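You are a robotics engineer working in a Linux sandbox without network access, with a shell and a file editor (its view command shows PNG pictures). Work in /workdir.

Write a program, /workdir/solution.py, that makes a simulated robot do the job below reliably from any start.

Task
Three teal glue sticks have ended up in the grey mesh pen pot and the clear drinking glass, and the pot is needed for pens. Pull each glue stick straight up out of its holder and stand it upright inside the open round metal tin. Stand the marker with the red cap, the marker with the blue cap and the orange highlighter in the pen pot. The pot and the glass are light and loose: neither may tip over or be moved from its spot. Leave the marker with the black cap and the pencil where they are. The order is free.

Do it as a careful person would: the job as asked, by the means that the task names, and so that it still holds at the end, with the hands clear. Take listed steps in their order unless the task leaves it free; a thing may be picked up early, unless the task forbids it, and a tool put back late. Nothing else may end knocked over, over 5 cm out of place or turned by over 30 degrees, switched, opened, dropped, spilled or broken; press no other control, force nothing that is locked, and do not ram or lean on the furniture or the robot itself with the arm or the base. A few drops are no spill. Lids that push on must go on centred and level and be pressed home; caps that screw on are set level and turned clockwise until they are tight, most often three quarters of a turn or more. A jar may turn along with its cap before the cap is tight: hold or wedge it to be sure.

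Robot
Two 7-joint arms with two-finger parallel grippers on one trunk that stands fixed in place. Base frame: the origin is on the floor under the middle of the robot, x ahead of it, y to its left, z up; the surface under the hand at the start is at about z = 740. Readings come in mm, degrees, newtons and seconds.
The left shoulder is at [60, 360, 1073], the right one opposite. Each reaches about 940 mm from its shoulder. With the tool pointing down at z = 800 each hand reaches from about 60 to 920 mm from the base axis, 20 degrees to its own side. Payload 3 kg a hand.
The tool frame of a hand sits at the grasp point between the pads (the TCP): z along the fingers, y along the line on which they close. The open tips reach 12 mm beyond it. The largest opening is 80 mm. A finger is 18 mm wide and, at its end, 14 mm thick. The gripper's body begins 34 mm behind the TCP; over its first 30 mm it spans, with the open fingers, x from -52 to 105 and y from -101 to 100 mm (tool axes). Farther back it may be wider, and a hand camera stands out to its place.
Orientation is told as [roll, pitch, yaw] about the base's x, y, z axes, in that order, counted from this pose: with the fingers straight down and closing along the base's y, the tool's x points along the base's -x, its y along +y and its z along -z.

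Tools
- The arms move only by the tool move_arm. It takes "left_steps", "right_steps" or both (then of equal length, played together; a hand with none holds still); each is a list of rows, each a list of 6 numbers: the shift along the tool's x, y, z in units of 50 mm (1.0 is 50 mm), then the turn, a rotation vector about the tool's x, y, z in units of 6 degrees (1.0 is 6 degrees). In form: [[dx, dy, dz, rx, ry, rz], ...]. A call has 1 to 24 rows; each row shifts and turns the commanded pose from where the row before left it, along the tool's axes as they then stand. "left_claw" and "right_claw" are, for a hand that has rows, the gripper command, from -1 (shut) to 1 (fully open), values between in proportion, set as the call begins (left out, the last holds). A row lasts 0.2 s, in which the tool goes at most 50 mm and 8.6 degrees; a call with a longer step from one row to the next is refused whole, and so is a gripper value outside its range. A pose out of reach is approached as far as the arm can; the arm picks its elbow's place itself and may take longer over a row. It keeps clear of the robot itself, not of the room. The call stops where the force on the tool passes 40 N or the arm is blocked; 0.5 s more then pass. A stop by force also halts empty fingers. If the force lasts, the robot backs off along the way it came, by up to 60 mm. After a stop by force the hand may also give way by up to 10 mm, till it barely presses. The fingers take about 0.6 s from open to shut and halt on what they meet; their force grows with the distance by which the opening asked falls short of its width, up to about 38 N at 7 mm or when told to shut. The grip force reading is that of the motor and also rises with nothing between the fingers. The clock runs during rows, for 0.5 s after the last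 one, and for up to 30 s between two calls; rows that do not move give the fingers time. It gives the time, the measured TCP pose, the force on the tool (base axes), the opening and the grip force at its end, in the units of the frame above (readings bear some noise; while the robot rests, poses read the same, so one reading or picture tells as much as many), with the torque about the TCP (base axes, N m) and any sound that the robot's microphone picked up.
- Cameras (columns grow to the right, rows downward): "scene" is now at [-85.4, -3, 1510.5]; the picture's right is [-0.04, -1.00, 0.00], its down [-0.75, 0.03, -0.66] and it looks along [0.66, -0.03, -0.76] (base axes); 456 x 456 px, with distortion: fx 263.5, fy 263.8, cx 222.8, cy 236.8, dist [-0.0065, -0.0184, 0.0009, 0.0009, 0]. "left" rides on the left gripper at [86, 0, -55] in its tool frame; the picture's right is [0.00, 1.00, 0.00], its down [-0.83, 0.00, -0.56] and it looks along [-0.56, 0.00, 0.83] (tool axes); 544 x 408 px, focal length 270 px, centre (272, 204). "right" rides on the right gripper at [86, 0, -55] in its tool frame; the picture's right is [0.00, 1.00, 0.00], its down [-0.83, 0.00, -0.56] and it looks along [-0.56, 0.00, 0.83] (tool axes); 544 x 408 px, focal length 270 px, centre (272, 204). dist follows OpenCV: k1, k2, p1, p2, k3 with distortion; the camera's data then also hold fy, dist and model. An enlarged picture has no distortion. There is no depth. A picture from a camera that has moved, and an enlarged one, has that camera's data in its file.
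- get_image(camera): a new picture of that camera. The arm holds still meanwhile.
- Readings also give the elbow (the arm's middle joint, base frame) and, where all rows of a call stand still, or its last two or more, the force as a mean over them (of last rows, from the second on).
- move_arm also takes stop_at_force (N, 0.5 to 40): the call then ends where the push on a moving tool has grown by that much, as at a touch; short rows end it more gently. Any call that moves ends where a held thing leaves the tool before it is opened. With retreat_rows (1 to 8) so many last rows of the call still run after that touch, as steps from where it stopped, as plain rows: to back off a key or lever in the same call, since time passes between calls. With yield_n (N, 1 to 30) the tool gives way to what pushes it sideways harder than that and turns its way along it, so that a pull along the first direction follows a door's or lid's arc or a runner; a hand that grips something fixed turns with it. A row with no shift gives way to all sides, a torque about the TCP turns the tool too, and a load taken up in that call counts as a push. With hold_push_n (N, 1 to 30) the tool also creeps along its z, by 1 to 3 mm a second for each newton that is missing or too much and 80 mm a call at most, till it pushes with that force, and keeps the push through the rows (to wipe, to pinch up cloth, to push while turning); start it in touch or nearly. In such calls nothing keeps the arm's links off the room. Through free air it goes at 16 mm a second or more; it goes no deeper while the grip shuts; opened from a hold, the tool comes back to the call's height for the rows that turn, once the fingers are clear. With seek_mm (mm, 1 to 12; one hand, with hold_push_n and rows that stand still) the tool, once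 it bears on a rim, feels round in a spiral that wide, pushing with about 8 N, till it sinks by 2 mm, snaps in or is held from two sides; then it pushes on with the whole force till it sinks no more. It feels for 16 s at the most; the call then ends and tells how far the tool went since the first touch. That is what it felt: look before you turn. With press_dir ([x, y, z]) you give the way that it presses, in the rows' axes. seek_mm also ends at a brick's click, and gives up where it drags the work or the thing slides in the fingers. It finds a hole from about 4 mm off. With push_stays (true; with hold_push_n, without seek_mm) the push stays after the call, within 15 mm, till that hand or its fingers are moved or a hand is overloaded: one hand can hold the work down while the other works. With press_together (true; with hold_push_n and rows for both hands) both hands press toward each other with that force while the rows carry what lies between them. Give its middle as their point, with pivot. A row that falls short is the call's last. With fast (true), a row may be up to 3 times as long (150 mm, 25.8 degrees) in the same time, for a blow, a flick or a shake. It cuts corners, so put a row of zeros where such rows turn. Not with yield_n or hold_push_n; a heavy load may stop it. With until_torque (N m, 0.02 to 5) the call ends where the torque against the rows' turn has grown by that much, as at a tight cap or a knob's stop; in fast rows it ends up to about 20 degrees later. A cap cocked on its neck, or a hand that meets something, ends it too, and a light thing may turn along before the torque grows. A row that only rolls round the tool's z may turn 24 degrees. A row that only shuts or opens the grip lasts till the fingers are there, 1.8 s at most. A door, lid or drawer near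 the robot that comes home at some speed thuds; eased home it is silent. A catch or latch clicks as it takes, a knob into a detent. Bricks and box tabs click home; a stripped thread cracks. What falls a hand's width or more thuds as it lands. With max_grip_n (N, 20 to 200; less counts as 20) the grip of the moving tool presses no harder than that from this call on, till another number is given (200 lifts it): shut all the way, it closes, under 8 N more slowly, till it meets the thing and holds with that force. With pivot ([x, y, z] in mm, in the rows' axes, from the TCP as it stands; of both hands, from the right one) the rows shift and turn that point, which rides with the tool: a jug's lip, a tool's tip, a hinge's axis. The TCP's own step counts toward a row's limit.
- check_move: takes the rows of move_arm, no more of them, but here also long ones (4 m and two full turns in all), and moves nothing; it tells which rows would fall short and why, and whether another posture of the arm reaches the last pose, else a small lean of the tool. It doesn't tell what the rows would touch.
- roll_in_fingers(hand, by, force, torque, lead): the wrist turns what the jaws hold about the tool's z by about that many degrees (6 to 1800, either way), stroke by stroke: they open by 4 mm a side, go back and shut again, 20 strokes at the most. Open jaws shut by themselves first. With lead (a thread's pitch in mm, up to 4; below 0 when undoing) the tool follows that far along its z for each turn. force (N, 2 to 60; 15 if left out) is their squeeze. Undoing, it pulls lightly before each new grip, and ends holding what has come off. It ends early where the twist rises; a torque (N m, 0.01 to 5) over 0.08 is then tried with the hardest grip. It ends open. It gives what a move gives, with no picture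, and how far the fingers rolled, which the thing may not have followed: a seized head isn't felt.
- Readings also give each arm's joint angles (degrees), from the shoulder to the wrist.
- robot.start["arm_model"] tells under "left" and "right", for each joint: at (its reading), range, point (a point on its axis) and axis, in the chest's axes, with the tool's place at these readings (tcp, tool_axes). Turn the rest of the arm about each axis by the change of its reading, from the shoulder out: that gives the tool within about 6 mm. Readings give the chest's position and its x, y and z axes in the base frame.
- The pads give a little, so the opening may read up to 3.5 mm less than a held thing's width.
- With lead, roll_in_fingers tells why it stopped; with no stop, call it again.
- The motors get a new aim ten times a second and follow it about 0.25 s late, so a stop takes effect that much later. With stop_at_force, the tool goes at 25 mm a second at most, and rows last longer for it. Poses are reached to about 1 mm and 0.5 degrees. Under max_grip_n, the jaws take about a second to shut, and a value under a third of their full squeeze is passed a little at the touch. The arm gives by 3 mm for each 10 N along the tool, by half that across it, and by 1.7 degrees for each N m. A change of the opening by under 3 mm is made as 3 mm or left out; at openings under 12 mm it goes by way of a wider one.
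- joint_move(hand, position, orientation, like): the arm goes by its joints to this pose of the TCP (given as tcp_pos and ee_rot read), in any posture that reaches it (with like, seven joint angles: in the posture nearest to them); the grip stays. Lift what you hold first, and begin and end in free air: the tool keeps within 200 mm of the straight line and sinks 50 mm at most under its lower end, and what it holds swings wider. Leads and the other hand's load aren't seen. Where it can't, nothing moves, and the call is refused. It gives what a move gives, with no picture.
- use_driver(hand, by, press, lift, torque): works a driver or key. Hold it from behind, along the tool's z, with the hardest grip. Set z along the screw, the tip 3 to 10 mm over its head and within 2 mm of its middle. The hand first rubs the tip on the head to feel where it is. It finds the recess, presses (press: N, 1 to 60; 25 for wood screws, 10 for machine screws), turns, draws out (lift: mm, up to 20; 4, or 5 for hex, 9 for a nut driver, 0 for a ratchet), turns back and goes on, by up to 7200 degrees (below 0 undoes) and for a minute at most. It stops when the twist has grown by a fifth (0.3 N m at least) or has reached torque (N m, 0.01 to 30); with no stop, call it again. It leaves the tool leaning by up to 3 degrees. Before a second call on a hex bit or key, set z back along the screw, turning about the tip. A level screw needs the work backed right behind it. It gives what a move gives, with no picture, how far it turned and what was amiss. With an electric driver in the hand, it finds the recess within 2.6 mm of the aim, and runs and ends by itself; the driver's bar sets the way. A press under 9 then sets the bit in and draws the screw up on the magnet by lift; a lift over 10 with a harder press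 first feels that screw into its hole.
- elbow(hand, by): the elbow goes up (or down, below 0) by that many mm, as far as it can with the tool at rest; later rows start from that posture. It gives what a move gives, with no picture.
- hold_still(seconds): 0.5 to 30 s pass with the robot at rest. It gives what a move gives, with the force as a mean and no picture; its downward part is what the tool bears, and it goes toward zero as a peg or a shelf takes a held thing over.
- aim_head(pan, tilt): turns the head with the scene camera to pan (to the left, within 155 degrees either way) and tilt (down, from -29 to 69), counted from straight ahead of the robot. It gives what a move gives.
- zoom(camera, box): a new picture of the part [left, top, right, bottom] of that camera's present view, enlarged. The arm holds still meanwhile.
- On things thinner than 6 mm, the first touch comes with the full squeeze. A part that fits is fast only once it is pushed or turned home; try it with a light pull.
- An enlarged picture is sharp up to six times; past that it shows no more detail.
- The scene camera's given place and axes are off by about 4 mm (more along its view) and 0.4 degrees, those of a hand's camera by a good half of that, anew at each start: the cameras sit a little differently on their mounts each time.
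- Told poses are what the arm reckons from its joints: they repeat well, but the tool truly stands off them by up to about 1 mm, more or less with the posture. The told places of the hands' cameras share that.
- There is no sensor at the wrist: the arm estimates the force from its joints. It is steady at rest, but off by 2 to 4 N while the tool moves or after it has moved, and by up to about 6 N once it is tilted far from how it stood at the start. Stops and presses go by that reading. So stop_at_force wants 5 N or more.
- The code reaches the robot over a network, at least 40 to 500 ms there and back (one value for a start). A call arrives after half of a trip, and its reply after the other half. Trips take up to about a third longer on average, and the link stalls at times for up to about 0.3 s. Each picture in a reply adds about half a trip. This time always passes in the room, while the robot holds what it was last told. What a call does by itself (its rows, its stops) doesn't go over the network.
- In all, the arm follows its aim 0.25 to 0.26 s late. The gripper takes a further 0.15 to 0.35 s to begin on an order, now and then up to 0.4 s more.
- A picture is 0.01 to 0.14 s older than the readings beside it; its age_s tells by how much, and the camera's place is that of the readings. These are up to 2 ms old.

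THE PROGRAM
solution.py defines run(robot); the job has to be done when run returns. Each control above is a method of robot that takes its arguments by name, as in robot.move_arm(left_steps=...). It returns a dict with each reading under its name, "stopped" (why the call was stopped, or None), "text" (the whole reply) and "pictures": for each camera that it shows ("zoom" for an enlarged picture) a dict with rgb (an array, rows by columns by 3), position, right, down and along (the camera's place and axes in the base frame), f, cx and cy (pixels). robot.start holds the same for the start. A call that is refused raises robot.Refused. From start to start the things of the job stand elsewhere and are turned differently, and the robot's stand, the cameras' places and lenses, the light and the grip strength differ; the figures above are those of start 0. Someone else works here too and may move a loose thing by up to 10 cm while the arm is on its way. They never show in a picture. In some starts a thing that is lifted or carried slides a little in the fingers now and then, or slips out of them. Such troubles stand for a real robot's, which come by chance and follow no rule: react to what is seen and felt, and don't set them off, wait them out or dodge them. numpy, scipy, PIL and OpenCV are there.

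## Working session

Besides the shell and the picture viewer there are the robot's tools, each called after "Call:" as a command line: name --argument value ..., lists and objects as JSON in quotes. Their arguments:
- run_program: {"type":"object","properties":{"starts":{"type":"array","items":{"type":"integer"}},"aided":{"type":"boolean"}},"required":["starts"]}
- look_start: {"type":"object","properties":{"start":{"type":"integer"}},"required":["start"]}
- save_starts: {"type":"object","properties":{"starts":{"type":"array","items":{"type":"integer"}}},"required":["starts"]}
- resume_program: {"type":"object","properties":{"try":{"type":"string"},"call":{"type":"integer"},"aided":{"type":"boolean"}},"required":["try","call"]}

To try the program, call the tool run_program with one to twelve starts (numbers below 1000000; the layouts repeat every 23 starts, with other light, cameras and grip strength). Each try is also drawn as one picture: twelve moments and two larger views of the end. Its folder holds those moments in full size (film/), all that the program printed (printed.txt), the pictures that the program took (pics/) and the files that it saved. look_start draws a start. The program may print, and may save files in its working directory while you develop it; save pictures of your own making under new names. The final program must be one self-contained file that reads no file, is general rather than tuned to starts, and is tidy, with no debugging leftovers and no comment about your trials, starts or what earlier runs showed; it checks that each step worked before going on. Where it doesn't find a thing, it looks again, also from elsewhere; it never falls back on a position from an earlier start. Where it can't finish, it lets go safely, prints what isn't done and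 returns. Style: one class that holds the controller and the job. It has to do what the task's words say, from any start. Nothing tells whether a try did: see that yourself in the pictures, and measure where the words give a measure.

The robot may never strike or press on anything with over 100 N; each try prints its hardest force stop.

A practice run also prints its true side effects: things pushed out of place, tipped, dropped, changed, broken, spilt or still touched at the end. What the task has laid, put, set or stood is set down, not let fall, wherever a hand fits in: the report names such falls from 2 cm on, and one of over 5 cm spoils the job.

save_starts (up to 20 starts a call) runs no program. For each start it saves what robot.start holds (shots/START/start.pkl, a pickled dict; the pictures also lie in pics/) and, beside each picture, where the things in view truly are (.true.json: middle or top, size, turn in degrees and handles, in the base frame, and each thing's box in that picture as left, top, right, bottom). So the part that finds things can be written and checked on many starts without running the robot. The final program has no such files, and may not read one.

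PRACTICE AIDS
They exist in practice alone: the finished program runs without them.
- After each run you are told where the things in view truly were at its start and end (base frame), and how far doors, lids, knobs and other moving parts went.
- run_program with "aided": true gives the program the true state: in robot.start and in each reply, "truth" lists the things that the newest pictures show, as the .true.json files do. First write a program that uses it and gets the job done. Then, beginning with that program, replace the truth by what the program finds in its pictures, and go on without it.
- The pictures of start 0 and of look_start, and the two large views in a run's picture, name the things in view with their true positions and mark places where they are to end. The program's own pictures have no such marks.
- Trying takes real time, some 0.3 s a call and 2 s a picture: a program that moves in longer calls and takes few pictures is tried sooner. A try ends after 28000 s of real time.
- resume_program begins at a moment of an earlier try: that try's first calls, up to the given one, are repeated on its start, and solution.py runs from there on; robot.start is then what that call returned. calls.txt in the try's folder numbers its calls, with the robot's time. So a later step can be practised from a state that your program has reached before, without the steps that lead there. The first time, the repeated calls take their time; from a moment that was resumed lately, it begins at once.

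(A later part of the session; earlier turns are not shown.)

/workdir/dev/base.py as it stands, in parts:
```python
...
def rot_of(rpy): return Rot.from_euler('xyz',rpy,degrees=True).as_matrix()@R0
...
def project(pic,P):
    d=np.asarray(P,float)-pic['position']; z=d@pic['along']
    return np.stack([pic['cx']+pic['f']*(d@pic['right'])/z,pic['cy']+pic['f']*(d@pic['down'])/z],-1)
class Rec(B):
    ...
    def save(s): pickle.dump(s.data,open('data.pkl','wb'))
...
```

Call:
run_program --starts '[1,2,4,7,9,10,15,18,19,21]' --aided true

```text
start 1: the program ran to its end; ended at 38 s after 35 calls; force stops 0; side effects: none; picture: runs/009_start1/film.png
truly, at the start (base frame, mm): glue stick middle [675.0, 50.0, 792.0], turned -90.0 degrees; tin top [662.0, -120.0, 744.0], turned 8.0 degrees; glue stick middle [705.0, 50.0, 792.0], turned -90.0 degrees; glue stick middle [680.0, -300.0, 800.0], turned -90.0 degrees; marker pen middle [559.0, 76.0, 749.0], turned -131.0 degrees; pen pot middle [690.0, 50.0, 789.0], turned -90.0 degrees; highlighter middle [649.0, 388.0, 748.0], turned 39.0 degrees; marker pen middle [608.0, 226.0, 749.0], turned 88.0 degrees; tumbler middle [680.0, -300.0, 786.0], turned -90.0 degrees; cable tin middle [662.0, -120.0, 775.0], turned 8.0 degrees; clear cables sticker middle [819.0, -144.0, 740.0], turned -106.0 degrees; backing of the cables sticker middle [822.0, -135.0, 740.0], turned -106.0 degrees
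truly, at the end (base frame, mm): glue stick middle [675.0, 50.0, 792.0], turned -90.0 degrees; tin top [662.0, -120.0, 744.0], turned 8.0 degrees; glue stick middle [705.0, 50.0, 792.0], turned -90.0 degrees; glue stick middle [680.0, -300.0, 800.0], turned -90.0 degrees; marker pen middle [559.0, 76.0, 749.0], turned -131.0 degrees; pen pot middle [690.0, 50.0, 789.0], turned -90.0 degrees; highlighter middle [649.0, 388.0, 748.0], turned 39.0 degrees; marker pen middle [608.0, 226.0, 749.0], turned 88.0 degrees; tumbler middle [680.0, -300.0, 786.0], turned -90.0 degrees; cable tin middle [662.0, -120.0, 775.0], turned 8.0 degrees; clear cables sticker middle [819.0, -144.0, 740.0], turned -106.0 degrees; backing of the cables sticker middle [822.0, -135.0, 740.0], turned -106.0 degrees; clear grow sticker middle [855.0, 19.0, 740.0], turned -59.0 degrees; backing of the grow sticker middle [850.0, 27.0, 740.0], turned -59.0 degrees; lake photo middle [827.0, -315.0, 740.0], turned -84.0 degrees; clear sticker paper packet middle [968.0, -146.0, 744.0], turned -87.0 degrees
truly, parts that move: printer power button slides from 0 (shut) to 2 (open) mm: -0 at the start, -0 to -0 on the way, -0 at the end

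start 2: the program ran to its end; ended at 34 s after 35 calls; force stops 0; side effects: none; picture: runs/009_start2/film.png
truly, at the start (base frame, mm): glue stick middle [725.0, -50.0, 792.0], turned -90.0 degrees; tin top [666.0, -239.0, 744.0], turned 26.0 degrees; glue stick middle [755.0, -50.0, 792.0], turned -90.0 degrees; glue stick middle [730.0, -400.0, 800.0], turned -90.0 degrees; marker pen middle [779.0, 71.0, 749.0], turned -73.0 degrees; pen pot middle [740.0, -50.0, 789.0], turned -90.0 degrees; highlighter middle [682.0, 66.0, 748.0], turned 82.0 degrees; marker pen middle [672.0, 314.0, 749.0], turned -47.0 degrees; tumbler middle [730.0, -400.0, 786.0], turned -90.0 degrees; cable tin middle [666.0, -239.0, 775.0], turned 26.0 degrees; clear cables sticker middle [869.0, -244.0, 740.0], turned -106.0 degrees
truly, at the end (base frame, mm): glue stick middle [725.0, -50.0, 792.0], turned -90.0 degrees; tin top [666.0, -239.0, 744.0], turned 26.0 degrees; glue stick middle [755.0, -50.0, 792.0], turned -90.0 degrees; glue stick middle [730.0, -400.0, 800.0], turned -90.0 degrees; marker pen middle [779.0, 71.0, 749.0], turned -73.0 degrees; pen pot middle [740.0, -50.0, 789.0], turned -90.0 degrees; highlighter middle [682.0, 66.0, 748.0], turned 82.0 degrees; marker pen middle [672.0, 314.0, 749.0], turned -47.0 degrees; tumbler middle [730.0, -400.0, 786.0], turned -90.0 degrees; cable tin middle [666.0, -239.0, 775.0], turned 26.0 degrees; clear cables sticker middle [869.0, -244.0, 740.0], turned -106.0 degrees; backing of the cables sticker middle [872.0, -235.0, 740.0], turned -106.0 degrees; lake photo middle [877.0, -415.0, 740.0], turned -84.0 degrees; clear grow sticker middle [905.0, -81.0, 740.0], turned -59.0 degrees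; backing of the grow sticker middle [900.0, -73.0, 740.0], turned -59.0 degrees; clear sticker paper packet middle [1018.0, -246.0, 744.0], turned -87.0 degrees
truly, parts that move: printer scan button slides from 0 (shut) to 2 (open) mm: -0 at the start, -0 to -0 on the way, -0 at the end; printer test button slides from 0 (shut) to 2 (open) mm: -0 at the start, -0 to -0 on the way, -0 at the end; printer stop button slides from 0 (shut) to 2 (open) mm: -0 at the start, -0 to -0 on the way, -0 at the end

start 4: the program ran to its end; ended at 33 s after 35 calls; force stops 0; side effects: none; picture: runs/009_start4/film.png
truly, at the start (base frame, mm): glue stick middle [675.0, 0.0, 792.0], turned -90.0 degrees; tin top [626.0, -144.0, 744.0], turned -90.0 degrees; glue stick middle [705.0, 0.0, 792.0], turned -90.0 degrees; glue stick middle [680.0, -350.0, 800.0], turned -90.0 degrees; marker pen middle [575.0, -5.0, 749.0], turned 145.0 degrees; pen pot middle [690.0, 0.0, 789.0], turned -90.0 degrees; highlighter middle [537.0, 286.0, 748.0], turned 120.0 degrees; marker pen middle [658.0, 230.0, 749.0], turned 119.0 degrees; tumbler middle [680.0, -350.0, 786.0], turned -90.0 degrees; cable tin middle [626.0, -144.0, 775.0], turned -90.0 degrees; clear cables sticker middle [819.0, -194.0, 740.0], turned -106.0 degrees; backing of the cables sticker middle [822.0, -185.0, 740.0], turned -106.0 degrees; printer power button middle [876.0, 486.0, 913.0], slid to -0.0 (shut 0.0, open 2.0); printer stop button middle [946.0, 398.0, 913.0], slid to -0.0 (shut 0.0, open 2.0)
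truly, at the end (base frame, mm): glue stick middle [675.0, 0.0, 792.0], turned -90.0 degrees; tin top [626.0, -144.0, 744.0], turned -90.0 degrees; glue stick middle [705.0, 0.0, 792.0], turned -90.0 degrees; glue stick middle [680.0, -350.0, 800.0], turned -90.0 degrees; marker pen middle [575.0, -5.0, 749.0], turned 145.0 degrees; pen pot middle [690.0, 0.0, 789.0], turned -90.0 degrees; highlighter middle [537.0, 286.0, 748.0], turned 120.0 degrees; marker pen middle [658.0, 230.0, 749.0], turned 119.0 degrees; tumbler middle [680.0, -350.0, 786.0], turned -90.0 degrees; cable tin middle [626.0, -144.0, 775.0], turned -90.0 degrees; clear cables sticker middle [819.0, -194.0, 740.0], turned -106.0 degrees; backing of the cables sticker middle [822.0, -185.0, 740.0], turned -106.0 degrees; backing of the grow sticker middle [850.0, -23.0, 740.0], turned -59.0 degrees; clear grow sticker middle [855.0, -31.0, 740.0], turned -59.0 degrees; lake photo middle [827.0, -365.0, 740.0], turned -84.0 degrees; clear explore sticker middle [811.0, 119.0, 740.0], turned -97.0 degrees
truly, parts that move: printer power button slides from 0 (shut) to 2 (open) mm: -0 at the start, -0 to -0 on the way, -0 at the end; printer stop button slides from 0 (shut) to 2 (open) mm: -0 at the start, -0 to -0 on the way, -0 at the end; printer copy button slides from 0 (shut) to 2 (open) mm: -0 at the start, -0 to -0 on the way, -0 at the end

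start 7: the program ran to its end; ended at 37 s after 35 calls; force stops 0; side effects: none; picture: runs/009_start7/film.png
truly, at the start (base frame, mm): glue stick middle [725.0, 0.0, 792.0], turned -90.0 degrees; tin top [650.0, -193.0, 744.0], turned 107.0 degrees; glue stick middle [755.0, 0.0, 792.0], turned -90.0 degrees; glue stick middle [730.0, -350.0, 800.0], turned -90.0 degrees; marker pen middle [652.0, 53.0, 749.0], turned 72.0 degrees; pen pot middle [740.0, 0.0, 789.0], turned -90.0 degrees; highlighter middle [627.0, 265.0, 748.0], turned -120.0 degrees; marker pen middle [733.0, 233.0, 749.0], turned -69.0 degrees; tumbler middle [730.0, -350.0, 786.0], turned -90.0 degrees; cable tin middle [650.0, -193.0, 775.0], turned 107.0 degrees
truly, at the end (base frame, mm): glue stick middle [725.0, 0.0, 792.0], turned -90.0 degrees; tin top [650.0, -193.0, 744.0], turned 107.0 degrees; glue stick middle [755.0, 0.0, 792.0], turned -90.0 degrees; glue stick middle [730.0, -350.0, 800.0], turned -90.0 degrees; marker pen middle [652.0, 53.0, 749.0], turned 72.0 degrees; pen pot middle [740.0, 0.0, 789.0], turned -90.0 degrees; highlighter middle [627.0, 265.0, 748.0], turned -120.0 degrees; marker pen middle [733.0, 233.0, 749.0], turned -69.0 degrees; tumbler middle [730.0, -350.0, 786.0], turned -90.0 degrees; cable tin middle [650.0, -193.0, 775.0], turned 107.0 degrees; clear cables sticker middle [869.0, -194.0, 740.0], turned -106.0 degrees; backing of the cables sticker middle [872.0, -185.0, 740.0], turned -106.0 degrees; lake photo middle [877.0, -365.0, 740.0], turned -84.0 degrees; clear grow sticker middle [905.0, -31.0, 740.0], turned -59.0 degrees; backing of the grow sticker middle [900.0, -23.0, 740.0], turned -59.0 degrees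; clear sticker paper packet middle [1018.0, -196.0, 744.0], turned -87.0 degrees
truly, parts that move: printer test button slides from 0 (shut) to 2 (open) mm: -0 at the start, -0 to -0 on the way, -0 at the end; printer stop button slides from 0 (shut) to 2 (open) mm: -0 at the start, -0 to -0 on the way, -0 at the end

start 9: the program ran to its end; ended at 37 s after 35 calls; force stops 0; side effects: none; picture: runs/009_start9/film.png
truly, at the start (base frame, mm): glue stick middle [675.0, -50.0, 792.0], turned -90.0 degrees; tin top [662.0, -224.0, 744.0], turned 78.0 degrees; glue stick middle [705.0, -50.0, 792.0], turned -90.0 degrees; glue stick middle [680.0, -400.0, 800.0], turned -90.0 degrees; marker pen middle [561.0, 100.0, 749.0], turned -48.0 degrees; pen pot middle [690.0, -50.0, 789.0], turned -90.0 degrees; highlighter middle [618.0, 251.0, 748.0], turned -51.0 degrees; marker pen middle [701.0, 165.0, 749.0], turned -96.0 degrees; tumbler middle [680.0, -400.0, 786.0], turned -90.0 degrees; cable tin middle [662.0, -224.0, 775.0], turned 78.0 degrees; printer scan button middle [911.0, 392.0, 913.0], slid to -0.0 (shut 0.0, open 2.0); printer test button middle [928.0, 370.0, 913.0], slid to -0.0 (shut 0.0, open 2.0)
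truly, at the end (base frame, mm): glue stick middle [675.0, -50.0, 792.0], turned -90.0 degrees; tin top [662.0, -224.0, 744.0], turned 78.0 degrees; glue stick middle [705.0, -50.0, 792.0], turned -90.0 degrees; glue stick middle [680.0, -400.0, 800.0], turned -90.0 degrees; marker pen middle [561.0, 100.0, 749.0], turned -48.0 degrees; pen pot middle [690.0, -50.0, 789.0], turned -90.0 degrees; highlighter middle [618.0, 251.0, 748.0], turned -51.0 degrees; marker pen middle [701.0, 165.0, 749.0], turned -96.0 degrees; tumbler middle [680.0, -400.0, 786.0], turned -90.0 degrees; cable tin middle [662.0, -224.0, 775.0], turned 78.0 degrees; clear cables sticker middle [819.0, -244.0, 740.0], turned -106.0 degrees; backing of the cables sticker middle [822.0, -235.0, 740.0], turned -106.0 degrees; clear grow sticker middle [855.0, -81.0, 740.0], turned -59.0 degrees; backing of the grow sticker middle [850.0, -73.0, 740.0], turned -59.0 degrees; lake photo middle [827.0, -415.0, 740.0], turned -84.0 degrees; clear sticker paper packet middle [968.0, -246.0, 744.0], turned -87.0 degrees
truly, parts that move: printer scan button slides from 0 (shut) to 2 (open) mm: -0 at the start, -0 to -0 on the way, -0 at the end; printer test button slides from 0 (shut) to 2 (open) mm: -0 at the start, -0 to -0 on the way, -0 at the end; printer power button slides from 0 (shut) to 2 (open) mm: -0 at the start, -0 to -0 on the way, -0 at the end; printer copy button slides from 0 (shut) to 2 (open) mm: -0 at the start, -0 to -0 on the way, -0 at the end; printer stop button slides from 0 (shut) to 2 (open) mm: -0 at the start, -0 to -0 on the way, -0 at the end

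start 10: the program ran to its end; ended at 44 s after 35 calls; force stops 0; side effects: none; picture: runs/009_start10/film.png
truly, at the start (base frame, mm): glue stick middle [675.0, 0.0, 792.0], turned -90.0 degrees; tin top [646.0, -215.0, 744.0], turned 91.0 degrees; glue stick middle [705.0, 0.0, 792.0], turned -90.0 degrees; glue stick middle [680.0, -350.0, 800.0], turned -90.0 degrees; marker pen middle [576.0, -91.0, 749.0], turned 1.0 degrees; pen pot middle [690.0, 0.0, 789.0], turned -90.0 degrees; highlighter middle [608.0, 266.0, 748.0], turned -118.0 degrees; marker pen middle [734.0, 429.0, 749.0], turned 113.0 degrees; tumbler middle [680.0, -350.0, 786.0], turned -90.0 degrees; cable tin middle [646.0, -215.0, 775.0], turned 91.0 degrees; clear hello sticker middle [824.0, 281.0, 740.0], turned -77.0 degrees; backing of the explore sticker middle [812.0, 128.0, 740.0], turned -97.0 degrees; backing of the hello sticker middle [822.0, 290.0, 740.0], turned -77.0 degrees; clear explore sticker middle [811.0, 119.0, 740.0], turned -97.0 degrees; printer test button middle [928.0, 420.0, 913.0], slid to -0.0 (shut 0.0, open 2.0); printer power button middle [876.0, 486.0, 913.0], slid to -0.0 (shut 0.0, open 2.0)
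truly, at the end (base frame, mm): glue stick middle [675.0, 0.0, 792.0], turned -90.0 degrees; tin top [646.0, -215.0, 744.0], turned 91.0 degrees; glue stick middle [705.0, 0.0, 792.0], turned -90.0 degrees; glue stick middle [680.0, -350.0, 800.0], turned -90.0 degrees; marker pen middle [576.0, -91.0, 749.0], turned 1.0 degrees; pen pot middle [690.0, 0.0, 789.0], turned -90.0 degrees; highlighter middle [608.0, 266.0, 748.0], turned -118.0 degrees; marker pen middle [734.0, 429.0, 749.0], turned 113.0 degrees; tumbler middle [680.0, -350.0, 786.0], turned -90.0 degrees; cable tin middle [646.0, -215.0, 775.0], turned 91.0 degrees; clear cables sticker middle [819.0, -194.0, 740.0], turned -106.0 degrees; backing of the cables sticker middle [822.0, -185.0, 740.0], turned -106.0 degrees; lake photo middle [827.0, -365.0, 740.0], turned -84.0 degrees; clear grow sticker middle [855.0, -31.0, 740.0], turned -59.0 degrees; backing of the grow sticker middle [850.0, -23.0, 740.0], turned -59.0 degrees; clear sticker paper packet middle [968.0, -196.0, 744.0], turned -87.0 degrees
truly, parts that move: printer test button slides from 0 (shut) to 2 (open) mm: -0 at the start, -0 to -0 on the way, -0 at the end; printer power button slides from 0 (shut) to 2 (open) mm: -0 at the start, -0 to -0 on the way, -0 at the end; printer copy button slides from 0 (shut) to 2 (open) mm: -0 at the start, -0 to -0 on the way, -0 at the end; printer stop button slides from 0 (shut) to 2 (open) mm: -0 at the start, -0 to -0 on the way, -0 at the end; printer paper flap turns from 0 (shut) to 90 (open) degrees: 90 at the start, 90 to 90 on the way, 90 at the end; printer scanner unit turns from 0 (shut) to 62 (open) degrees: -0 at the start, -0 to -0 on the way, -0 at the end; printer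 tray extension slides from 0 (shut) to 82 (open) mm: 0 at the start, 0 to 0 on the way, 0 at the end

start 15: the program ran to its end; ended at 34 s after 35 calls; force stops 0; side effects: none; picture: runs/009_start15/film.png
truly, at the start (base frame, mm): glue stick middle [675.0, 0.0, 792.0], turned -90.0 degrees; tin top [612.0, -178.0, 744.0], turned 103.0 degrees; glue stick middle [705.0, 0.0, 792.0], turned -90.0 degrees; glue stick middle [680.0, -350.0, 800.0], turned -90.0 degrees; marker pen middle [621.0, 17.0, 749.0], turned 96.0 degrees; pen pot middle [690.0, 0.0, 789.0], turned -90.0 degrees; highlighter middle [564.0, 347.0, 748.0], turned 96.0 degrees; marker pen middle [629.0, 377.0, 749.0], turned 113.0 degrees; tumbler middle [680.0, -350.0, 786.0], turned -90.0 degrees; cable tin middle [612.0, -178.0, 775.0], turned 103.0 degrees; clear cables sticker middle [819.0, -194.0, 740.0], turned -106.0 degrees; backing of the cables sticker middle [822.0, -185.0, 740.0], turned -106.0 degrees
truly, at the end (base frame, mm): glue stick middle [675.0, 0.0, 792.0], turned -90.0 degrees; tin top [612.0, -178.0, 744.0], turned 103.0 degrees; glue stick middle [705.0, 0.0, 792.0], turned -90.0 degrees; glue stick middle [680.0, -350.0, 800.0], turned -90.0 degrees; marker pen middle [621.0, 17.0, 749.0], turned 96.0 degrees; pen pot middle [690.0, 0.0, 789.0], turned -90.0 degrees; highlighter middle [564.0, 347.0, 748.0], turned 96.0 degrees; marker pen middle [629.0, 377.0, 749.0], turned 113.0 degrees; tumbler middle [680.0, -350.0, 786.0], turned -90.0 degrees; cable tin middle [612.0, -178.0, 775.0], turned 103.0 degrees; clear cables sticker middle [819.0, -194.0, 740.0], turned -106.0 degrees; backing of the cables sticker middle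 [822.0, -185.0, 740.0], turned -106.0 degrees; clear grow sticker middle [855.0, -31.0, 740.0], turned -59.0 degrees; backing of the grow sticker middle [850.0, -23.0, 740.0], turned -59.0 degrees; lake photo middle [827.0, -365.0, 740.0], turned -84.0 degrees; clear explore sticker middle [811.0, 119.0, 740.0], turned -97.0 degrees
truly, parts that move: printer power button slides from 0 (shut) to 2 (open) mm: -0 at the start, -0 to -0 on the way, -0 at the end; printer copy button slides from 0 (shut) to 2 (open) mm: -0 at the start, -0 to -0 on the way, -0 at the end; printer stop button slides from 0 (shut) to 2 (open) mm: -0 at the start, -0 to -0 on the way, -0 at the end

start 18: the program ran to its end; ended at 32 s after 33 calls; force stops 0; side effects: none; picture: runs/009_start18/film.png
truly, at the start (base frame, mm): glue stick middle [675.0, 50.0, 792.0], turned -90.0 degrees; tin top [640.0, -130.0, 744.0], turned -90.0 degrees; glue stick middle [705.0, 50.0, 792.0], turned -90.0 degrees; glue stick middle [680.0, -300.0, 800.0], turned -90.0 degrees; marker pen middle [531.0, -169.0, 749.0], turned -89.0 degrees; pen pot middle [690.0, 50.0, 789.0], turned -90.0 degrees; highlighter middle [647.0, 287.0, 748.0], turned -41.0 degrees; marker pen middle [679.0, 416.0, 749.0], turned -20.0 degrees; tumbler middle [680.0, -300.0, 786.0], turned -90.0 degrees; cable tin middle [640.0, -130.0, 775.0], turned -90.0 degrees; backing of the explore sticker middle [812.0, 178.0, 740.0], turned -97.0 degrees; clear explore sticker middle [811.0, 169.0, 740.0], turned -97.0 degrees; clear hello sticker middle [824.0, 331.0, 740.0], turned -77.0 degrees; backing of the hello sticker middle [822.0, 340.0, 740.0], turned -77.0 degrees
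truly, at the end (base frame, mm): glue stick middle [675.0, 50.0, 792.0], turned -90.0 degrees; tin top [640.0, -130.0, 744.0], turned -90.0 degrees; glue stick middle [705.0, 50.0, 792.0], turned -90.0 degrees; glue stick middle [680.0, -300.0, 800.0], turned -90.0 degrees; marker pen middle [531.0, -169.0, 749.0], turned -89.0 degrees; pen pot middle [690.0, 50.0, 789.0], turned -90.0 degrees; highlighter middle [647.0, 287.0, 748.0], turned -41.0 degrees; marker pen middle [679.0, 416.0, 749.0], turned -20.0 degrees; tumbler middle [680.0, -300.0, 786.0], turned -90.0 degrees; cable tin middle [640.0, -130.0, 775.0], turned -90.0 degrees; clear cables sticker middle [820.0, -144.0, 740.0], turned -106.0 degrees; backing of the cables sticker middle [822.0, -135.0, 740.0], turned -106.0 degrees; clear grow sticker middle [855.0, 19.0, 740.0], turned -59.0 degrees; lake photo middle [827.0, -315.0, 740.0], turned -84.0 degrees; backing of the grow sticker middle [850.0, 27.0, 740.0], turned -59.0 degrees; clear sticker paper packet middle [968.0, -146.0, 744.0], turned -87.0 degrees
truly, parts that move: printer copy button slides from 0 (shut) to 2 (open) mm: -0 at the start, -0 to -0 on the way, -0 at the end; printer power button slides from 0 (shut) to 2 (open) mm: -0 at the start, -0 to -0 on the way, -0 at the end

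start 19: the program ran to its end; ended at 34 s after 35 calls; force stops 0; side effects: none; picture: runs/009_start19/film.png
truly, at the start (base frame, mm): glue stick middle [625.0, 0.0, 792.0], turned -90.0 degrees; tin top [545.0, -186.0, 744.0], turned 150.0 degrees; glue stick middle [655.0, 0.0, 792.0], turned -90.0 degrees; glue stick middle [630.0, -350.0, 800.0], turned -90.0 degrees; marker pen middle [502.0, 99.0, 749.0], turned -99.0 degrees; pen pot middle [640.0, 0.0, 789.0], turned -90.0 degrees; highlighter middle [598.0, 365.0, 748.0], turned 169.0 degrees; marker pen middle [701.0, 280.0, 749.0], turned -93.0 degrees; tumbler middle [630.0, -350.0, 786.0], turned -90.0 degrees; cable tin middle [545.0, -186.0, 775.0], turned 150.0 degrees; backing of the explore sticker middle [762.0, 128.0, 740.0], turned -97.0 degrees; clear explore sticker middle [761.0, 119.0, 740.0], turned -97.0 degrees; clear hello sticker middle [774.0, 281.0, 740.0], turned -77.0 degrees; backing of the hello sticker middle [772.0, 290.0, 740.0], turned -77.0 degrees
truly, at the end (base frame, mm): glue stick middle [625.0, 0.0, 792.0], turned -90.0 degrees; tin top [545.0, -186.0, 744.0], turned 150.0 degrees; glue stick middle [655.0, 0.0, 792.0], turned -90.0 degrees; glue stick middle [630.0, -350.0, 800.0], turned -90.0 degrees; marker pen middle [502.0, 99.0, 749.0], turned -99.0 degrees; pen pot middle [640.0, 0.0, 789.0], turned -90.0 degrees; highlighter middle [598.0, 365.0, 748.0], turned 169.0 degrees; marker pen middle [701.0, 280.0, 749.0], turned -93.0 degrees; tumbler middle [630.0, -350.0, 786.0], turned -90.0 degrees; cable tin middle [545.0, -186.0, 775.0], turned 150.0 degrees; clear cables sticker middle [769.0, -194.0, 740.0], turned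 -106.0 degrees; backing of the cables sticker middle [772.0, -185.0, 740.0], turned -106.0 degrees; lake photo middle [777.0, -365.0, 740.0], turned -84.0 degrees; clear grow sticker middle [805.0, -31.0, 740.0], turned -59.0 degrees; backing of the grow sticker middle [800.0, -23.0, 740.0], turned -59.0 degrees; printer power button middle [826.0, 486.0, 913.0], slid to -0.0 (shut 0.0, open 2.0)
truly, parts that move: printer power button slides from 0 (shut) to 2 (open) mm: -0 at the start, -0 to -0 on the way, -0 at the end; printer copy button slides from 0 (shut) to 2 (open) mm: -0 at the start, -0 to -0 on the way, -0 at the end; printer scan button slides from 0 (shut) to 2 (open) mm: -0 at the start, -0 to -0 on the way, -0 at the end; printer test button slides from 0 (shut) to 2 (open) mm: -0 at the start, -0 to -0 on the way, -0 at the end; printer stop button slides from 0 (shut) to 2 (open) mm: -0 at the start, -0 to -0 on the way, -0 at the end

start 21: the program ran to its end; ended at 40 s after 33 calls; force stops 0; side effects: none; picture: runs/009_start21/film.png
truly, at the start (base frame, mm): glue stick middle [725.0, -50.0, 792.0], turned -90.0 degrees; tin top [732.0, -199.0, 744.0], turned 176.0 degrees; glue stick middle [755.0, -50.0, 792.0], turned -90.0 degrees; glue stick middle [730.0, -400.0, 800.0], turned -90.0 degrees; marker pen middle [582.0, -158.0, 749.0], turned 86.0 degrees; pen pot middle [740.0, -50.0, 789.0], turned -90.0 degrees; highlighter middle [721.0, 338.0, 748.0], turned 124.0 degrees; marker pen middle [787.0, 121.0, 749.0], turned -93.0 degrees; tumbler middle [730.0, -400.0, 786.0], turned -90.0 degrees; printer scan button middle [961.0, 392.0, 913.0], slid to -0.0 (shut 0.0, open 2.0); backing of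 the hello sticker middle [872.0, 240.0, 740.0], turned -77.0 degrees; clear hello sticker middle [874.0, 231.0, 740.0], turned -77.0 degrees; printer test button middle [978.0, 370.0, 913.0], slid to -0.0 (shut 0.0, open 2.0); printer stop button middle [996.0, 348.0, 913.0], slid to -0.0 (shut 0.0, open 2.0); backing of the explore sticker middle [862.0, 78.0, 740.0], turned -97.0 degrees; clear explore sticker middle [861.0, 69.0, 740.0], turned -97.0 degrees
truly, at the end (base frame, mm): glue stick middle [725.0, -50.0, 792.0], turned -90.0 degrees; tin top [732.0, -199.0, 744.0], turned 176.0 degrees; glue stick middle [755.0, -50.0, 792.0], turned -90.0 degrees; glue stick middle [730.0, -400.0, 800.0], turned -90.0 degrees; marker pen middle [582.0, -158.0, 749.0], turned 86.0 degrees; pen pot middle [740.0, -50.0, 789.0], turned -90.0 degrees; highlighter middle [721.0, 338.0, 748.0], turned 124.0 degrees; marker pen middle [787.0, 121.0, 749.0], turned -93.0 degrees; tumbler middle [730.0, -400.0, 786.0], turned -90.0 degrees; cable tin middle [732.0, -199.0, 775.0], turned 176.0 degrees; clear cables sticker middle [869.0, -244.0, 740.0], turned -106.0 degrees; backing of the cables sticker middle [872.0, -235.0, 740.0], turned -106.0 degrees; clear grow sticker middle [905.0, -81.0, 740.0], turned -59.0 degrees; backing of the grow sticker middle [900.0, -73.0, 740.0], turned -59.0 degrees; lake photo middle [877.0, -415.0, 740.0], turned -84.0 degrees; clear sticker paper packet middle [1018.0, -246.0, 744.0], turned -87.0 degrees
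truly, parts that move: printer scan button slides from 0 (shut) to 2 (open) mm: -0 at the start, -0 to -0 on the way, -0 at the end; printer test button slides from 0 (shut) to 2 (open) mm: -0 at the start, -0 to -0 on the way, -0 at the end; printer stop button slides from 0 (shut) to 2 (open) mm: -0 at the start, -0 to -0 on the way, -0 at the end
```

```bash
cd /workdir; ls runs; ls runs/*start1/
```

```text
003_start0
004_start0
005_start0
006_start0
007_start0
008_start0
009_start1
009_start10
009_start15
009_start18
009_start19
009_start2
009_start21
009_start4
009_start7
009_start9
calls.txt
data.pkl
film
film.png
pics
printed.txt
solution.py
```

```bash
cd /workdir; cat > dev/load.py <<'E'
import pickle,glob,numpy as np
from PIL import Image, ImageDraw
def load(run): return pickle.load(open(f'/workdir/runs/{run}/data.pkl','rb'))
def sheet(ims,out='/tmp/m.png',cols=4,scale=1,labels=None):
    ims=[Image.fromarray(np.ascontiguousarray(i).astype(np.uint8)).convert('RGB') for i in ims]
    w=max(i.width for i in ims);h=max(i.height for i in ims)
    W=Image.new('RGB',(w*cols,h*((len(ims)+cols-1)//cols))); d=ImageDraw.Draw(W)
    for k,i in enumerate(ims):
        W.paste(i,(w*(k%cols),h*(k//cols)))
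        if labels: d.text((w*(k%cols)+3,h*(k//cols)+3),str(labels[k]),fill=(255,0,255))
    if scale!=1: W=W.resize((int(W.width*scale),int(W.height*scale)),Image.LANCZOS)
    W.save(out)
E
cd dev; python3 -c "
from load import *
ims=[]
for s,idx in ((10,[2,5,3,4,10,12,15,18]),(9,[2,5,3,4,10,12,15,18])):
    d=load(f'009_start{s}'); ims+=[d[i]['pic']['rgb'] for i in idx]
sheet(ims,scale=0.75)
for s in range(23):
    st=pickle.load(open(f'../shots/{s}/start.pkl','rb')); print(st['pictures']['left']['f'],st['pictures']['right']['f'],end=' | ')
"
```

```text
270.4 270.4 | 270.4 270.4 | 270.4 270.4 | 270.4 270.4 | 270.4 270.4 | 270.4 270.4 | 270.4 270.4 | 270.4 270.4 | 270.4 270.4 | 270.4 270.4 | 270.4 270.4 | 270.4 270.4 | 270.4 270.4 | 270.4 270.4 | 270.4 270.4 | 270.4 270.4 | 270.4 270.4 | 270.4 270.4 | 270.4 270.4 | 270.4 270.4 | 270.4 270.4 | 270.4 270.4 | 270.4 270.4 | 
```

View /tmp/m.png

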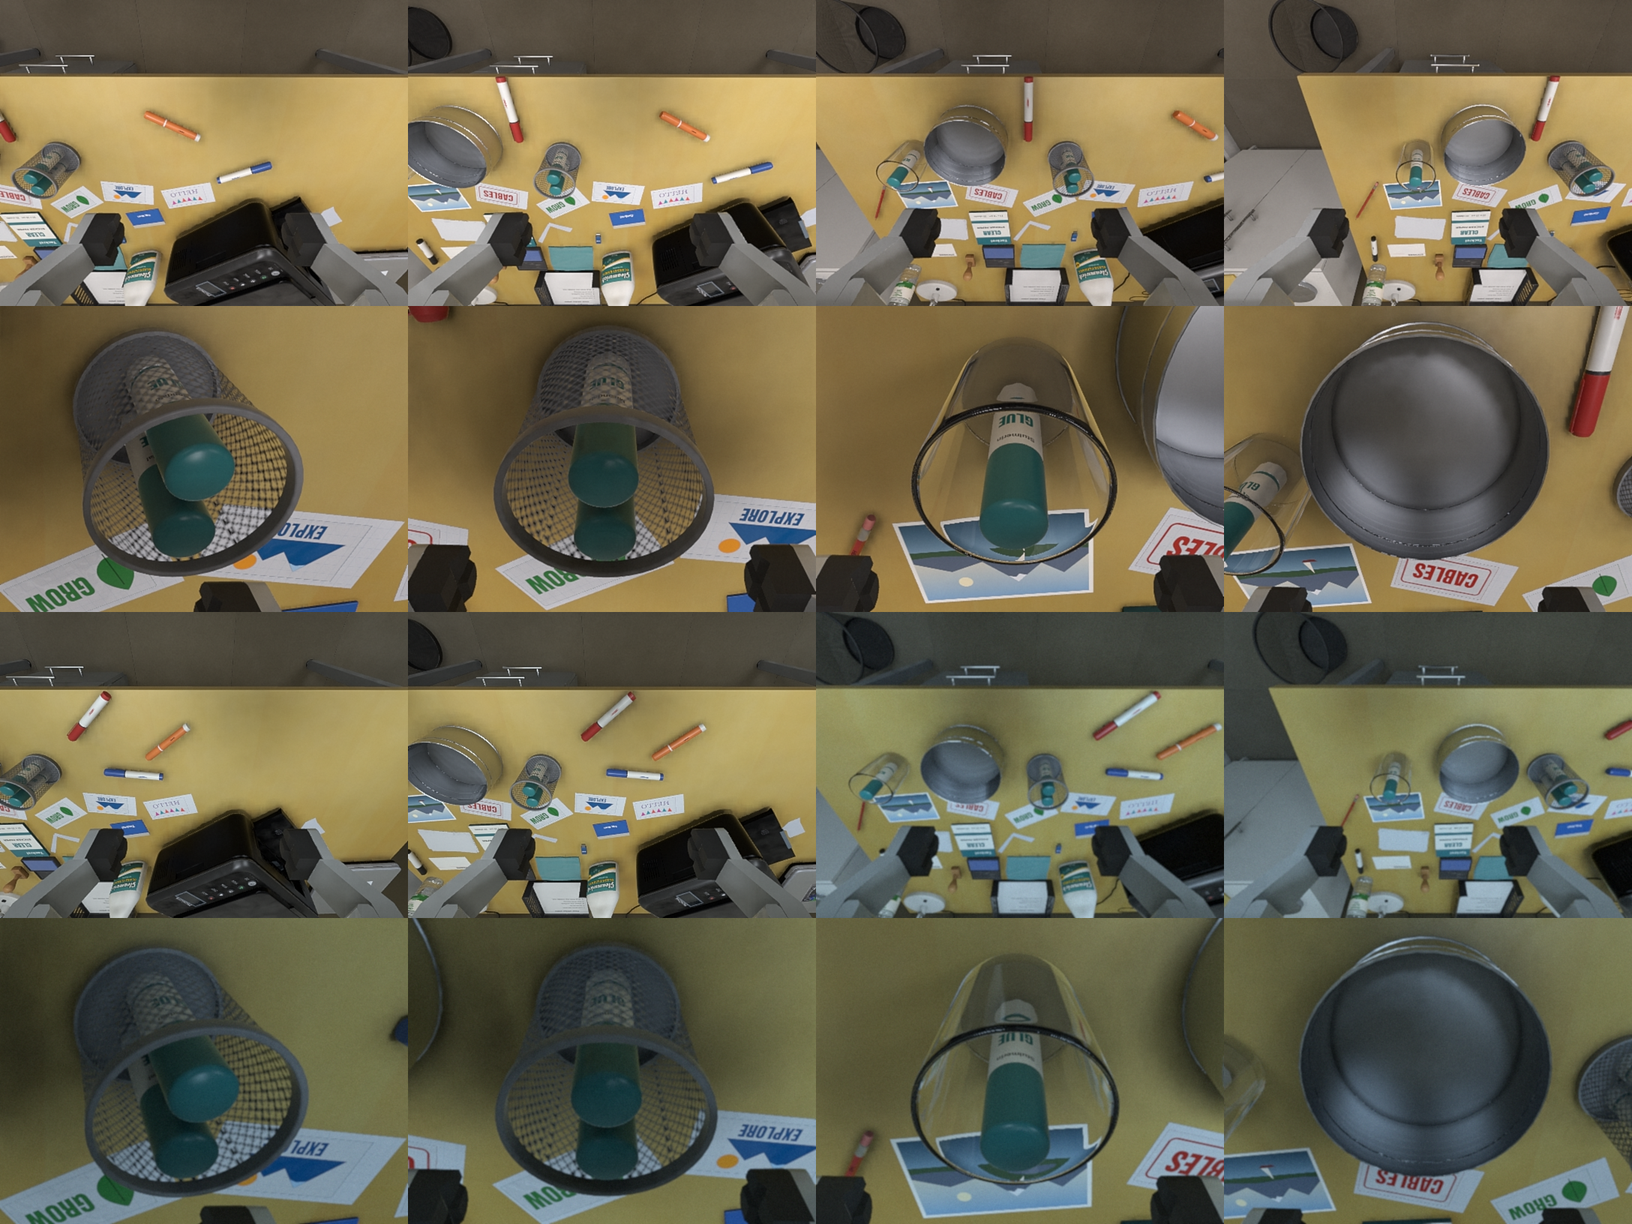

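```bash
cd /workdir/dev; cat > colours.py <<'E'
from load import *
from base import project
import cv2, collections
S=[1,2,4,7,9,10,15,18,19,21]
def desk(rgb):
    x=rgb.reshape(-1,3).astype(float)+4
    u,v=np.log(x[:,0]/x[:,1]),np.log(x[:,2]/x[:,1])
    m=(v<-0.3)&(u>-0.25)&(u<0.45)&(x[:,1]>60)
    return np.median(x[m],0)
out=collections.defaultdict(list)
for s in S:
    D=load(f'009_start{s}')
    ref={h:np.mean([desk(d['pic']['rgb']) for d in D if d['hand']==h and d['tag']=='survey'],0) for h in('left','right')}
    print(s,{h:ref[h].round() for h in ref})
    for d in D:
        if d['tag'] in('start',): continue
        pic=d['pic']; img=cv2.GaussianBlur(pic['rgb'].astype(np.float32),(0,0),0.8)+4
        img=img/ref[d['hand']]*np.array([190,160,80.])
        def add(k,P):
            x,y=project(pic,P)
            if 3<x<540 and 3<y<(280 if d['tag']=='survey' else 400): out[k+('_s' if d['tag']=='survey' else '')].append(img[int(y),int(x)])
        for t in d['truth']:
            if 'centre' not in t: continue
            c=np.array(t['centre']); a=np.array([np.cos(np.radians(t['yaw'])),np.sin(np.radians(t['yaw'])),0])
            if t['name']=='glue stick' and d['tag']!='pen' and d['tag']!='tin':
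                add('teal top',c+[3,3,48]); 
                if d['tag']=='glass' and c[2]>795: add('teal side',c+[-12,0,40]); add('glue white',c+[-12,0,9])
            if t['name']=='marker pen' and d['tag'] in('pen','survey'):
                x,y=project(pic,c+a*42)
                if 3<x<540 and 3<y<280:
                    k='red' if img[int(y),int(x),0]>img[int(y),int(x),2] else 'blue'
                    add(k,c+a*42); add('white',c+a*5)
            if t['name']=='highlighter' and d['tag'] in('pen','survey'): add('orange',c+a*40); add('hl tail',c-a*57)
            if t['name']=='pen pot' and d['tag']=='pot':
                add('rim',c+[-38.5,0,49]); add('rim',c+[0,38.5,49]);add('rim',c+[38.5,0,49]); add('desk',c+[-20,60,-49]); add('desk',c+[-20,-60,-49]); add('potfloor',c+[-20,25,-45])
            if t['name']=='cable tin' and d['tag']=='tin': add('tin',c+[0,0,-31]);add('tin',c+[77,0,0])
for k,v in sorted(out.items()):
    v=np.array(v); u=np.log(v[:,0]/v[:,1]); w=np.log(v[:,2]/v[:,1])
    q=lambda z:np.percentile(z,[3,50,97]).round(2)
    print(k,len(v),np.median(v,0).round(),'u',q(u),'v',q(w),'max',q(v.max(1)).round())
E
python3 colours.py; python3 -c "
from load import *
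import cv2
ims=[]
for s in (1,9,10,19):
    d=load(f'009_start{s}')
    for i in (2,3):
        im=d[i]['pic']['rgb']; ims.append(cv2.resize(np.hstack([im[265:355,110:190],im[265:355,355:435]]),None,fx=4,fy=4,interpolation=cv2.INTER_CUBIC))
sheet(ims,cols=2)"
```

```text
1 {'left': array([186., 162., 100.]), 'right': array([164., 142.,  88.])}Traceback (most recent call last):
  File "/workdir/dev/colours.py", line 24, in <module>
    c=np.array(t['centre']); a=np.array([np.cos(np.radians(t['yaw'])),np.sin(np.radians(t['yaw'])),0])
                                                           ~^^^^^^^
KeyError: 'yaw'
```

View /tmp/m.png

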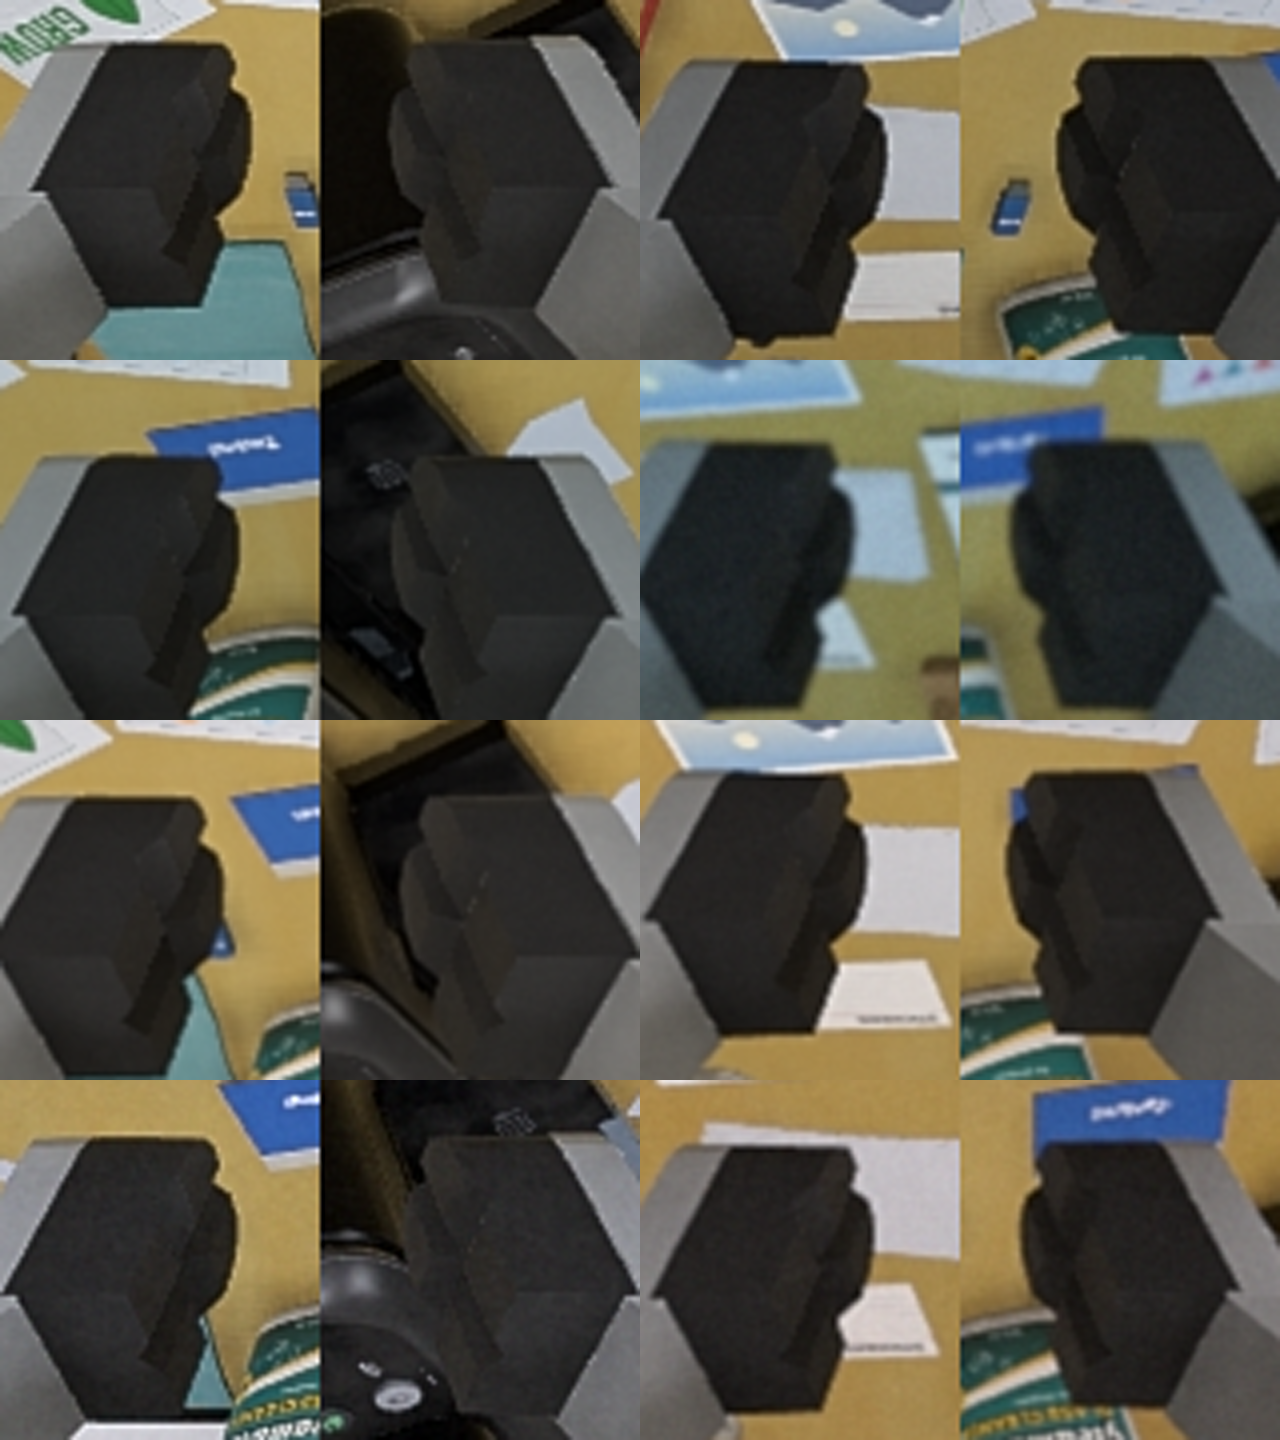

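```bash
cd /workdir/dev; sed -i "s/if 'centre' not in t: continue/if 'centre' not in t or 'yaw' not in t: continue/" colours.py; python3 colours.py
cat > fingers.py <<'E'
from load import *
from base import *
import cv2
from scipy.ndimage import map_coordinates
from scipy.optimize import minimize
def tool_cam(pic,pose):
    p,R=pose
    return R.T@(pic['position']-p), R.T@np.c_[pic['right'],pic['down'],pic['along']]
def pairs(w,ya,yb,d):
    dark=[];light=[]
    for s in(-1,1):
        for z in np.linspace(-4,7,12):
            dark.append([8.75,s*(w/2+ya-d),z]); light.append([8.75,s*(w/2+ya+d),z])
        for x in np.linspace(-6.5,7,12):
            dark.append([x,s*(w/2+yb-d),-5.5]); light.append([x,s*(w/2+yb+d),-5.5])
    return np.array(dark),np.array(light)
def fit(pic,pose,w,ya=9.6,yb=8.3):
    c,A=tool_cam(pic,pose)
    g=cv2.GaussianBlur(pic['rgb'].astype(np.float32).mean(2),(0,0),0.7)
    def sc(T,d):
        out=0
        for P,sg in zip(pairs(w,ya,yb,d),(-1,1)):
            q=(P[None]-c-T[:,None])@A
            u=pic['cx']+pic['f']*q[...,0]/q[...,2]-.5; v=pic['cy']+pic['f']*q[...,1]/q[...,2]-.5
            out=out+sg*map_coordinates(g,[v,u],order=1)
        return np.clip(out,-20,None).mean(1)
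    r=np.arange(-7,7.1,1); G=np.array(np.meshgrid(r,r,r)).reshape(3,-1).T
    t=G[np.argmax(sc(G,1.))]
    o=minimize(lambda t:-sc(t[None],.4)[0],t,method='Nelder-Mead',options=dict(xatol=.01,fatol=.001,initial_simplex=t+np.r_[np.zeros((1,3)),np.eye(3)*.5]))
    return o.x,-o.fun,c,A
if __name__=='__main__':
    al=[];C=[];AA=[]
    for s in range(23):
        st=pickle.load(open(f'../shots/{s}/start.pkl','rb'))
        for h in('left','right'):
            t,f,c,A=fit(st['pictures'][h],(np.array(st[h+'_tcp_pos']),rot_of(st[h+'_ee_rot'])),80); al.append(np.r_[t,f]);C.append(c);AA.append(A)
    al=np.array(al); print(al.mean(0).round(2),al.std(0).round(2),al.min(0).round(1),al.max(0).round(1)); print(np.mean(C,0),np.std(C,0),np.mean(AA,0).round(4))
    for s in (1,9,10):
        for d in load(f'009_start{s}'):
            if d['tag'] in('start','survey'): 
                t,f,c,A=fit(d['pic'],d['pose'],80); print(s,d['hand'],d['tag'],t.round(2),round(f),c.round(2))
E
python3 fingers.py
```

```text
1 {'left': array([186., 162., 100.]), 'right': array([164., 142.,  88.])}
2 {'left': array([196., 167., 104.]), 'right': array([164., 143.,  88.])}
4 {'left': array([179., 150.,  93.]), 'right': array([159., 136.,  80.])}
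7 {'left': array([196., 173., 112.]), 'right': array([168., 143.,  89.])}
9 {'left': array([171., 155.,  98.]), 'right': array([140., 139.,  92.])}
10 {'left': array([197., 169., 106.]), 'right': array([182., 154.,  94.])}
15 {'left': array([194., 164., 100.]), 'right': array([166., 142.,  86.])}
18 {'left': array([189., 164., 102.]), 'right': array([184., 156.,  94.])}
19 {'left': array([184., 160., 103.]), 'right': array([175., 145.,  88.])}
21 {'left': array([188., 162., 100.]), 'right': array([211., 174., 104.])}
blue 8 [60. 76. 97.] u [-0.34 -0.22 -0.1 ] v [0.08 0.22 0.32] max [ 84.  97. 116.]
blue_s 29 [ 75. 101. 135.] u [-0.34 -0.25 -0.13] v [0.11 0.24 0.33] max [106. 135. 162.]
desk 80 [125. 103.  52.] u [0.16 0.19 0.22] v [-0.73 -0.69 -0.65] max [ 79. 125. 169.]
glue white 30 [ 99. 104.  76.] u [-0.38 -0.02  0.09] v [-0.34 -0.31 -0.3 ] max [ 74. 108. 162.]
hl tail 14 [181. 167. 131.] u [0.03 0.04 0.16] v [-0.36 -0.24 -0.22] max [155. 181. 205.]
hl tail_s 28 [222. 203. 158.] u [0.04 0.07 0.39] v [-0.52 -0.27 -0.23] max [126. 222. 245.]
orange 13 [171.  95.  47.] u [0.5  0.58 0.61] v [-0.76 -0.72 -0.55] max [148. 171. 190.]
orange_s 26 [224. 129.  64.] u [0.46 0.53 0.59] v [-0.79 -0.67 -0.55] max [192. 224. 243.]
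potfloor 40 [72. 70. 57.] u [0.01 0.02 0.04] v [-0.22 -0.2  -0.16] max [54. 72. 97.]
red 6 [126.  56.  44.] u [0.54 0.87 1.03] v [-0.34 -0.25 -0.21] max [113. 126. 179.]
red_s 37 [174.  66.  51.] u [0.54 0.96 1.12] v [-0.4  -0.25 -0.2 ] max [122. 174. 206.]
rim 120 [82. 79. 55.] u [-0.22  0.03  0.16] v [-0.6  -0.25 -0.17] max [ 48.  83. 201.]
teal side 30 [47. 76. 56.] u [-0.52 -0.47 -0.38] v [-0.32 -0.29 -0.27] max [65. 76. 86.]
teal top 110 [42. 73. 59.] u [-0.69 -0.55 -0.33] v [-0.24 -0.22 -0.18] max [56. 73. 92.]
teal top_s 100 [ 68. 130. 108.] u [-0.74 -0.67 -0.19] v [-0.3  -0.19 -0.15] max [117. 130. 149.]
tin 60 [100.  98.  79.] u [-0.02  0.    0.05] v [-0.25 -0.17 -0.12] max [ 74. 101. 145.]
white 14 [170. 163. 129.] u [0.03 0.04 0.05] v [-0.25 -0.24 -0.23] max [152. 170. 193.]
white_s 62 [235. 229. 182.] u [0.02 0.04 0.07] v [-0.29 -0.23 -0.2 ] max [162. 235. 257.]
[ 0.17 -0.23 -0.15 63.53] [2.14 1.48 2.53 7.51] [-3.3 -3.3 -7.6 43.7] [ 4.9  2.9  4.7 77.4]
[ 8.56002705e+01 -4.13833250e-02 -5.42271301e+01] [0.24758262 0.27470454 0.50205941] [[-0.     -0.8268 -0.5625]
 [ 1.     -0.     -0.    ]
 [ 0.     -0.5625  0.8268]]
1 left start [-0.13 -0.54 -2.43] 74 [ 86.1    0.1  -54.75]
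1 right start [-1.21 -1.39  0.3 ] 52 [ 85.4  -0.2 -53.8]
1 left survey [-0.02 -0.58 -2.48] 67 [ 85.91   0.   -54.8 ]
1 right survey [-1.51 -1.39  0.4 ] 55 [ 85.61  -0.29 -54.05]
1 right survey [-1.11 -1.22  0.29] 66 [ 85.3   -0.15 -53.8 ]
1 left survey [ 0.19 -0.83 -2.34] 64 [ 85.8    0.5  -54.85]
9 left start [2.76 0.26 1.5 ] 73 [ 85.9   -0.15 -54.7 ]
9 right start [2.47 2.92 0.1 ] 44 [ 85.31  -0.54 -54.25]
9 left survey [2.79 0.17 2.14] 64 [ 86.    -0.15 -55.2 ]
9 right survey [ 2.35  2.09 -0.22] 43 [ 85.41   0.17 -54.  ]
9 right survey [ 2.55  2.22 -0.13] 47 [ 85.2    0.31 -54.05]
9 left survey [2.86 0.35 1.78] 64 [ 85.9    0.09 -54.85]
10 left start [-1.    0.97  2.5 ] 71 [ 85.5  -0.4 -54.5]
10 right start [ 1.06  1.42 -3.01] 63 [ 85.7    0.65 -54.  ]
10 left survey [-0.68  0.57  3.09] 70 [ 85.11  -0.35 -55.2 ]
10 right survey [ 1.11  1.83 -3.25] 58 [ 8.579e+01  6.000e-02 -5.365e+01]
10 right survey [ 0.96  1.54 -3.33] 68 [ 85.89   0.55 -53.55]
10 left survey [-1.04  0.69  2.7 ] 71 [ 85.5  -0.2 -54.7]
```

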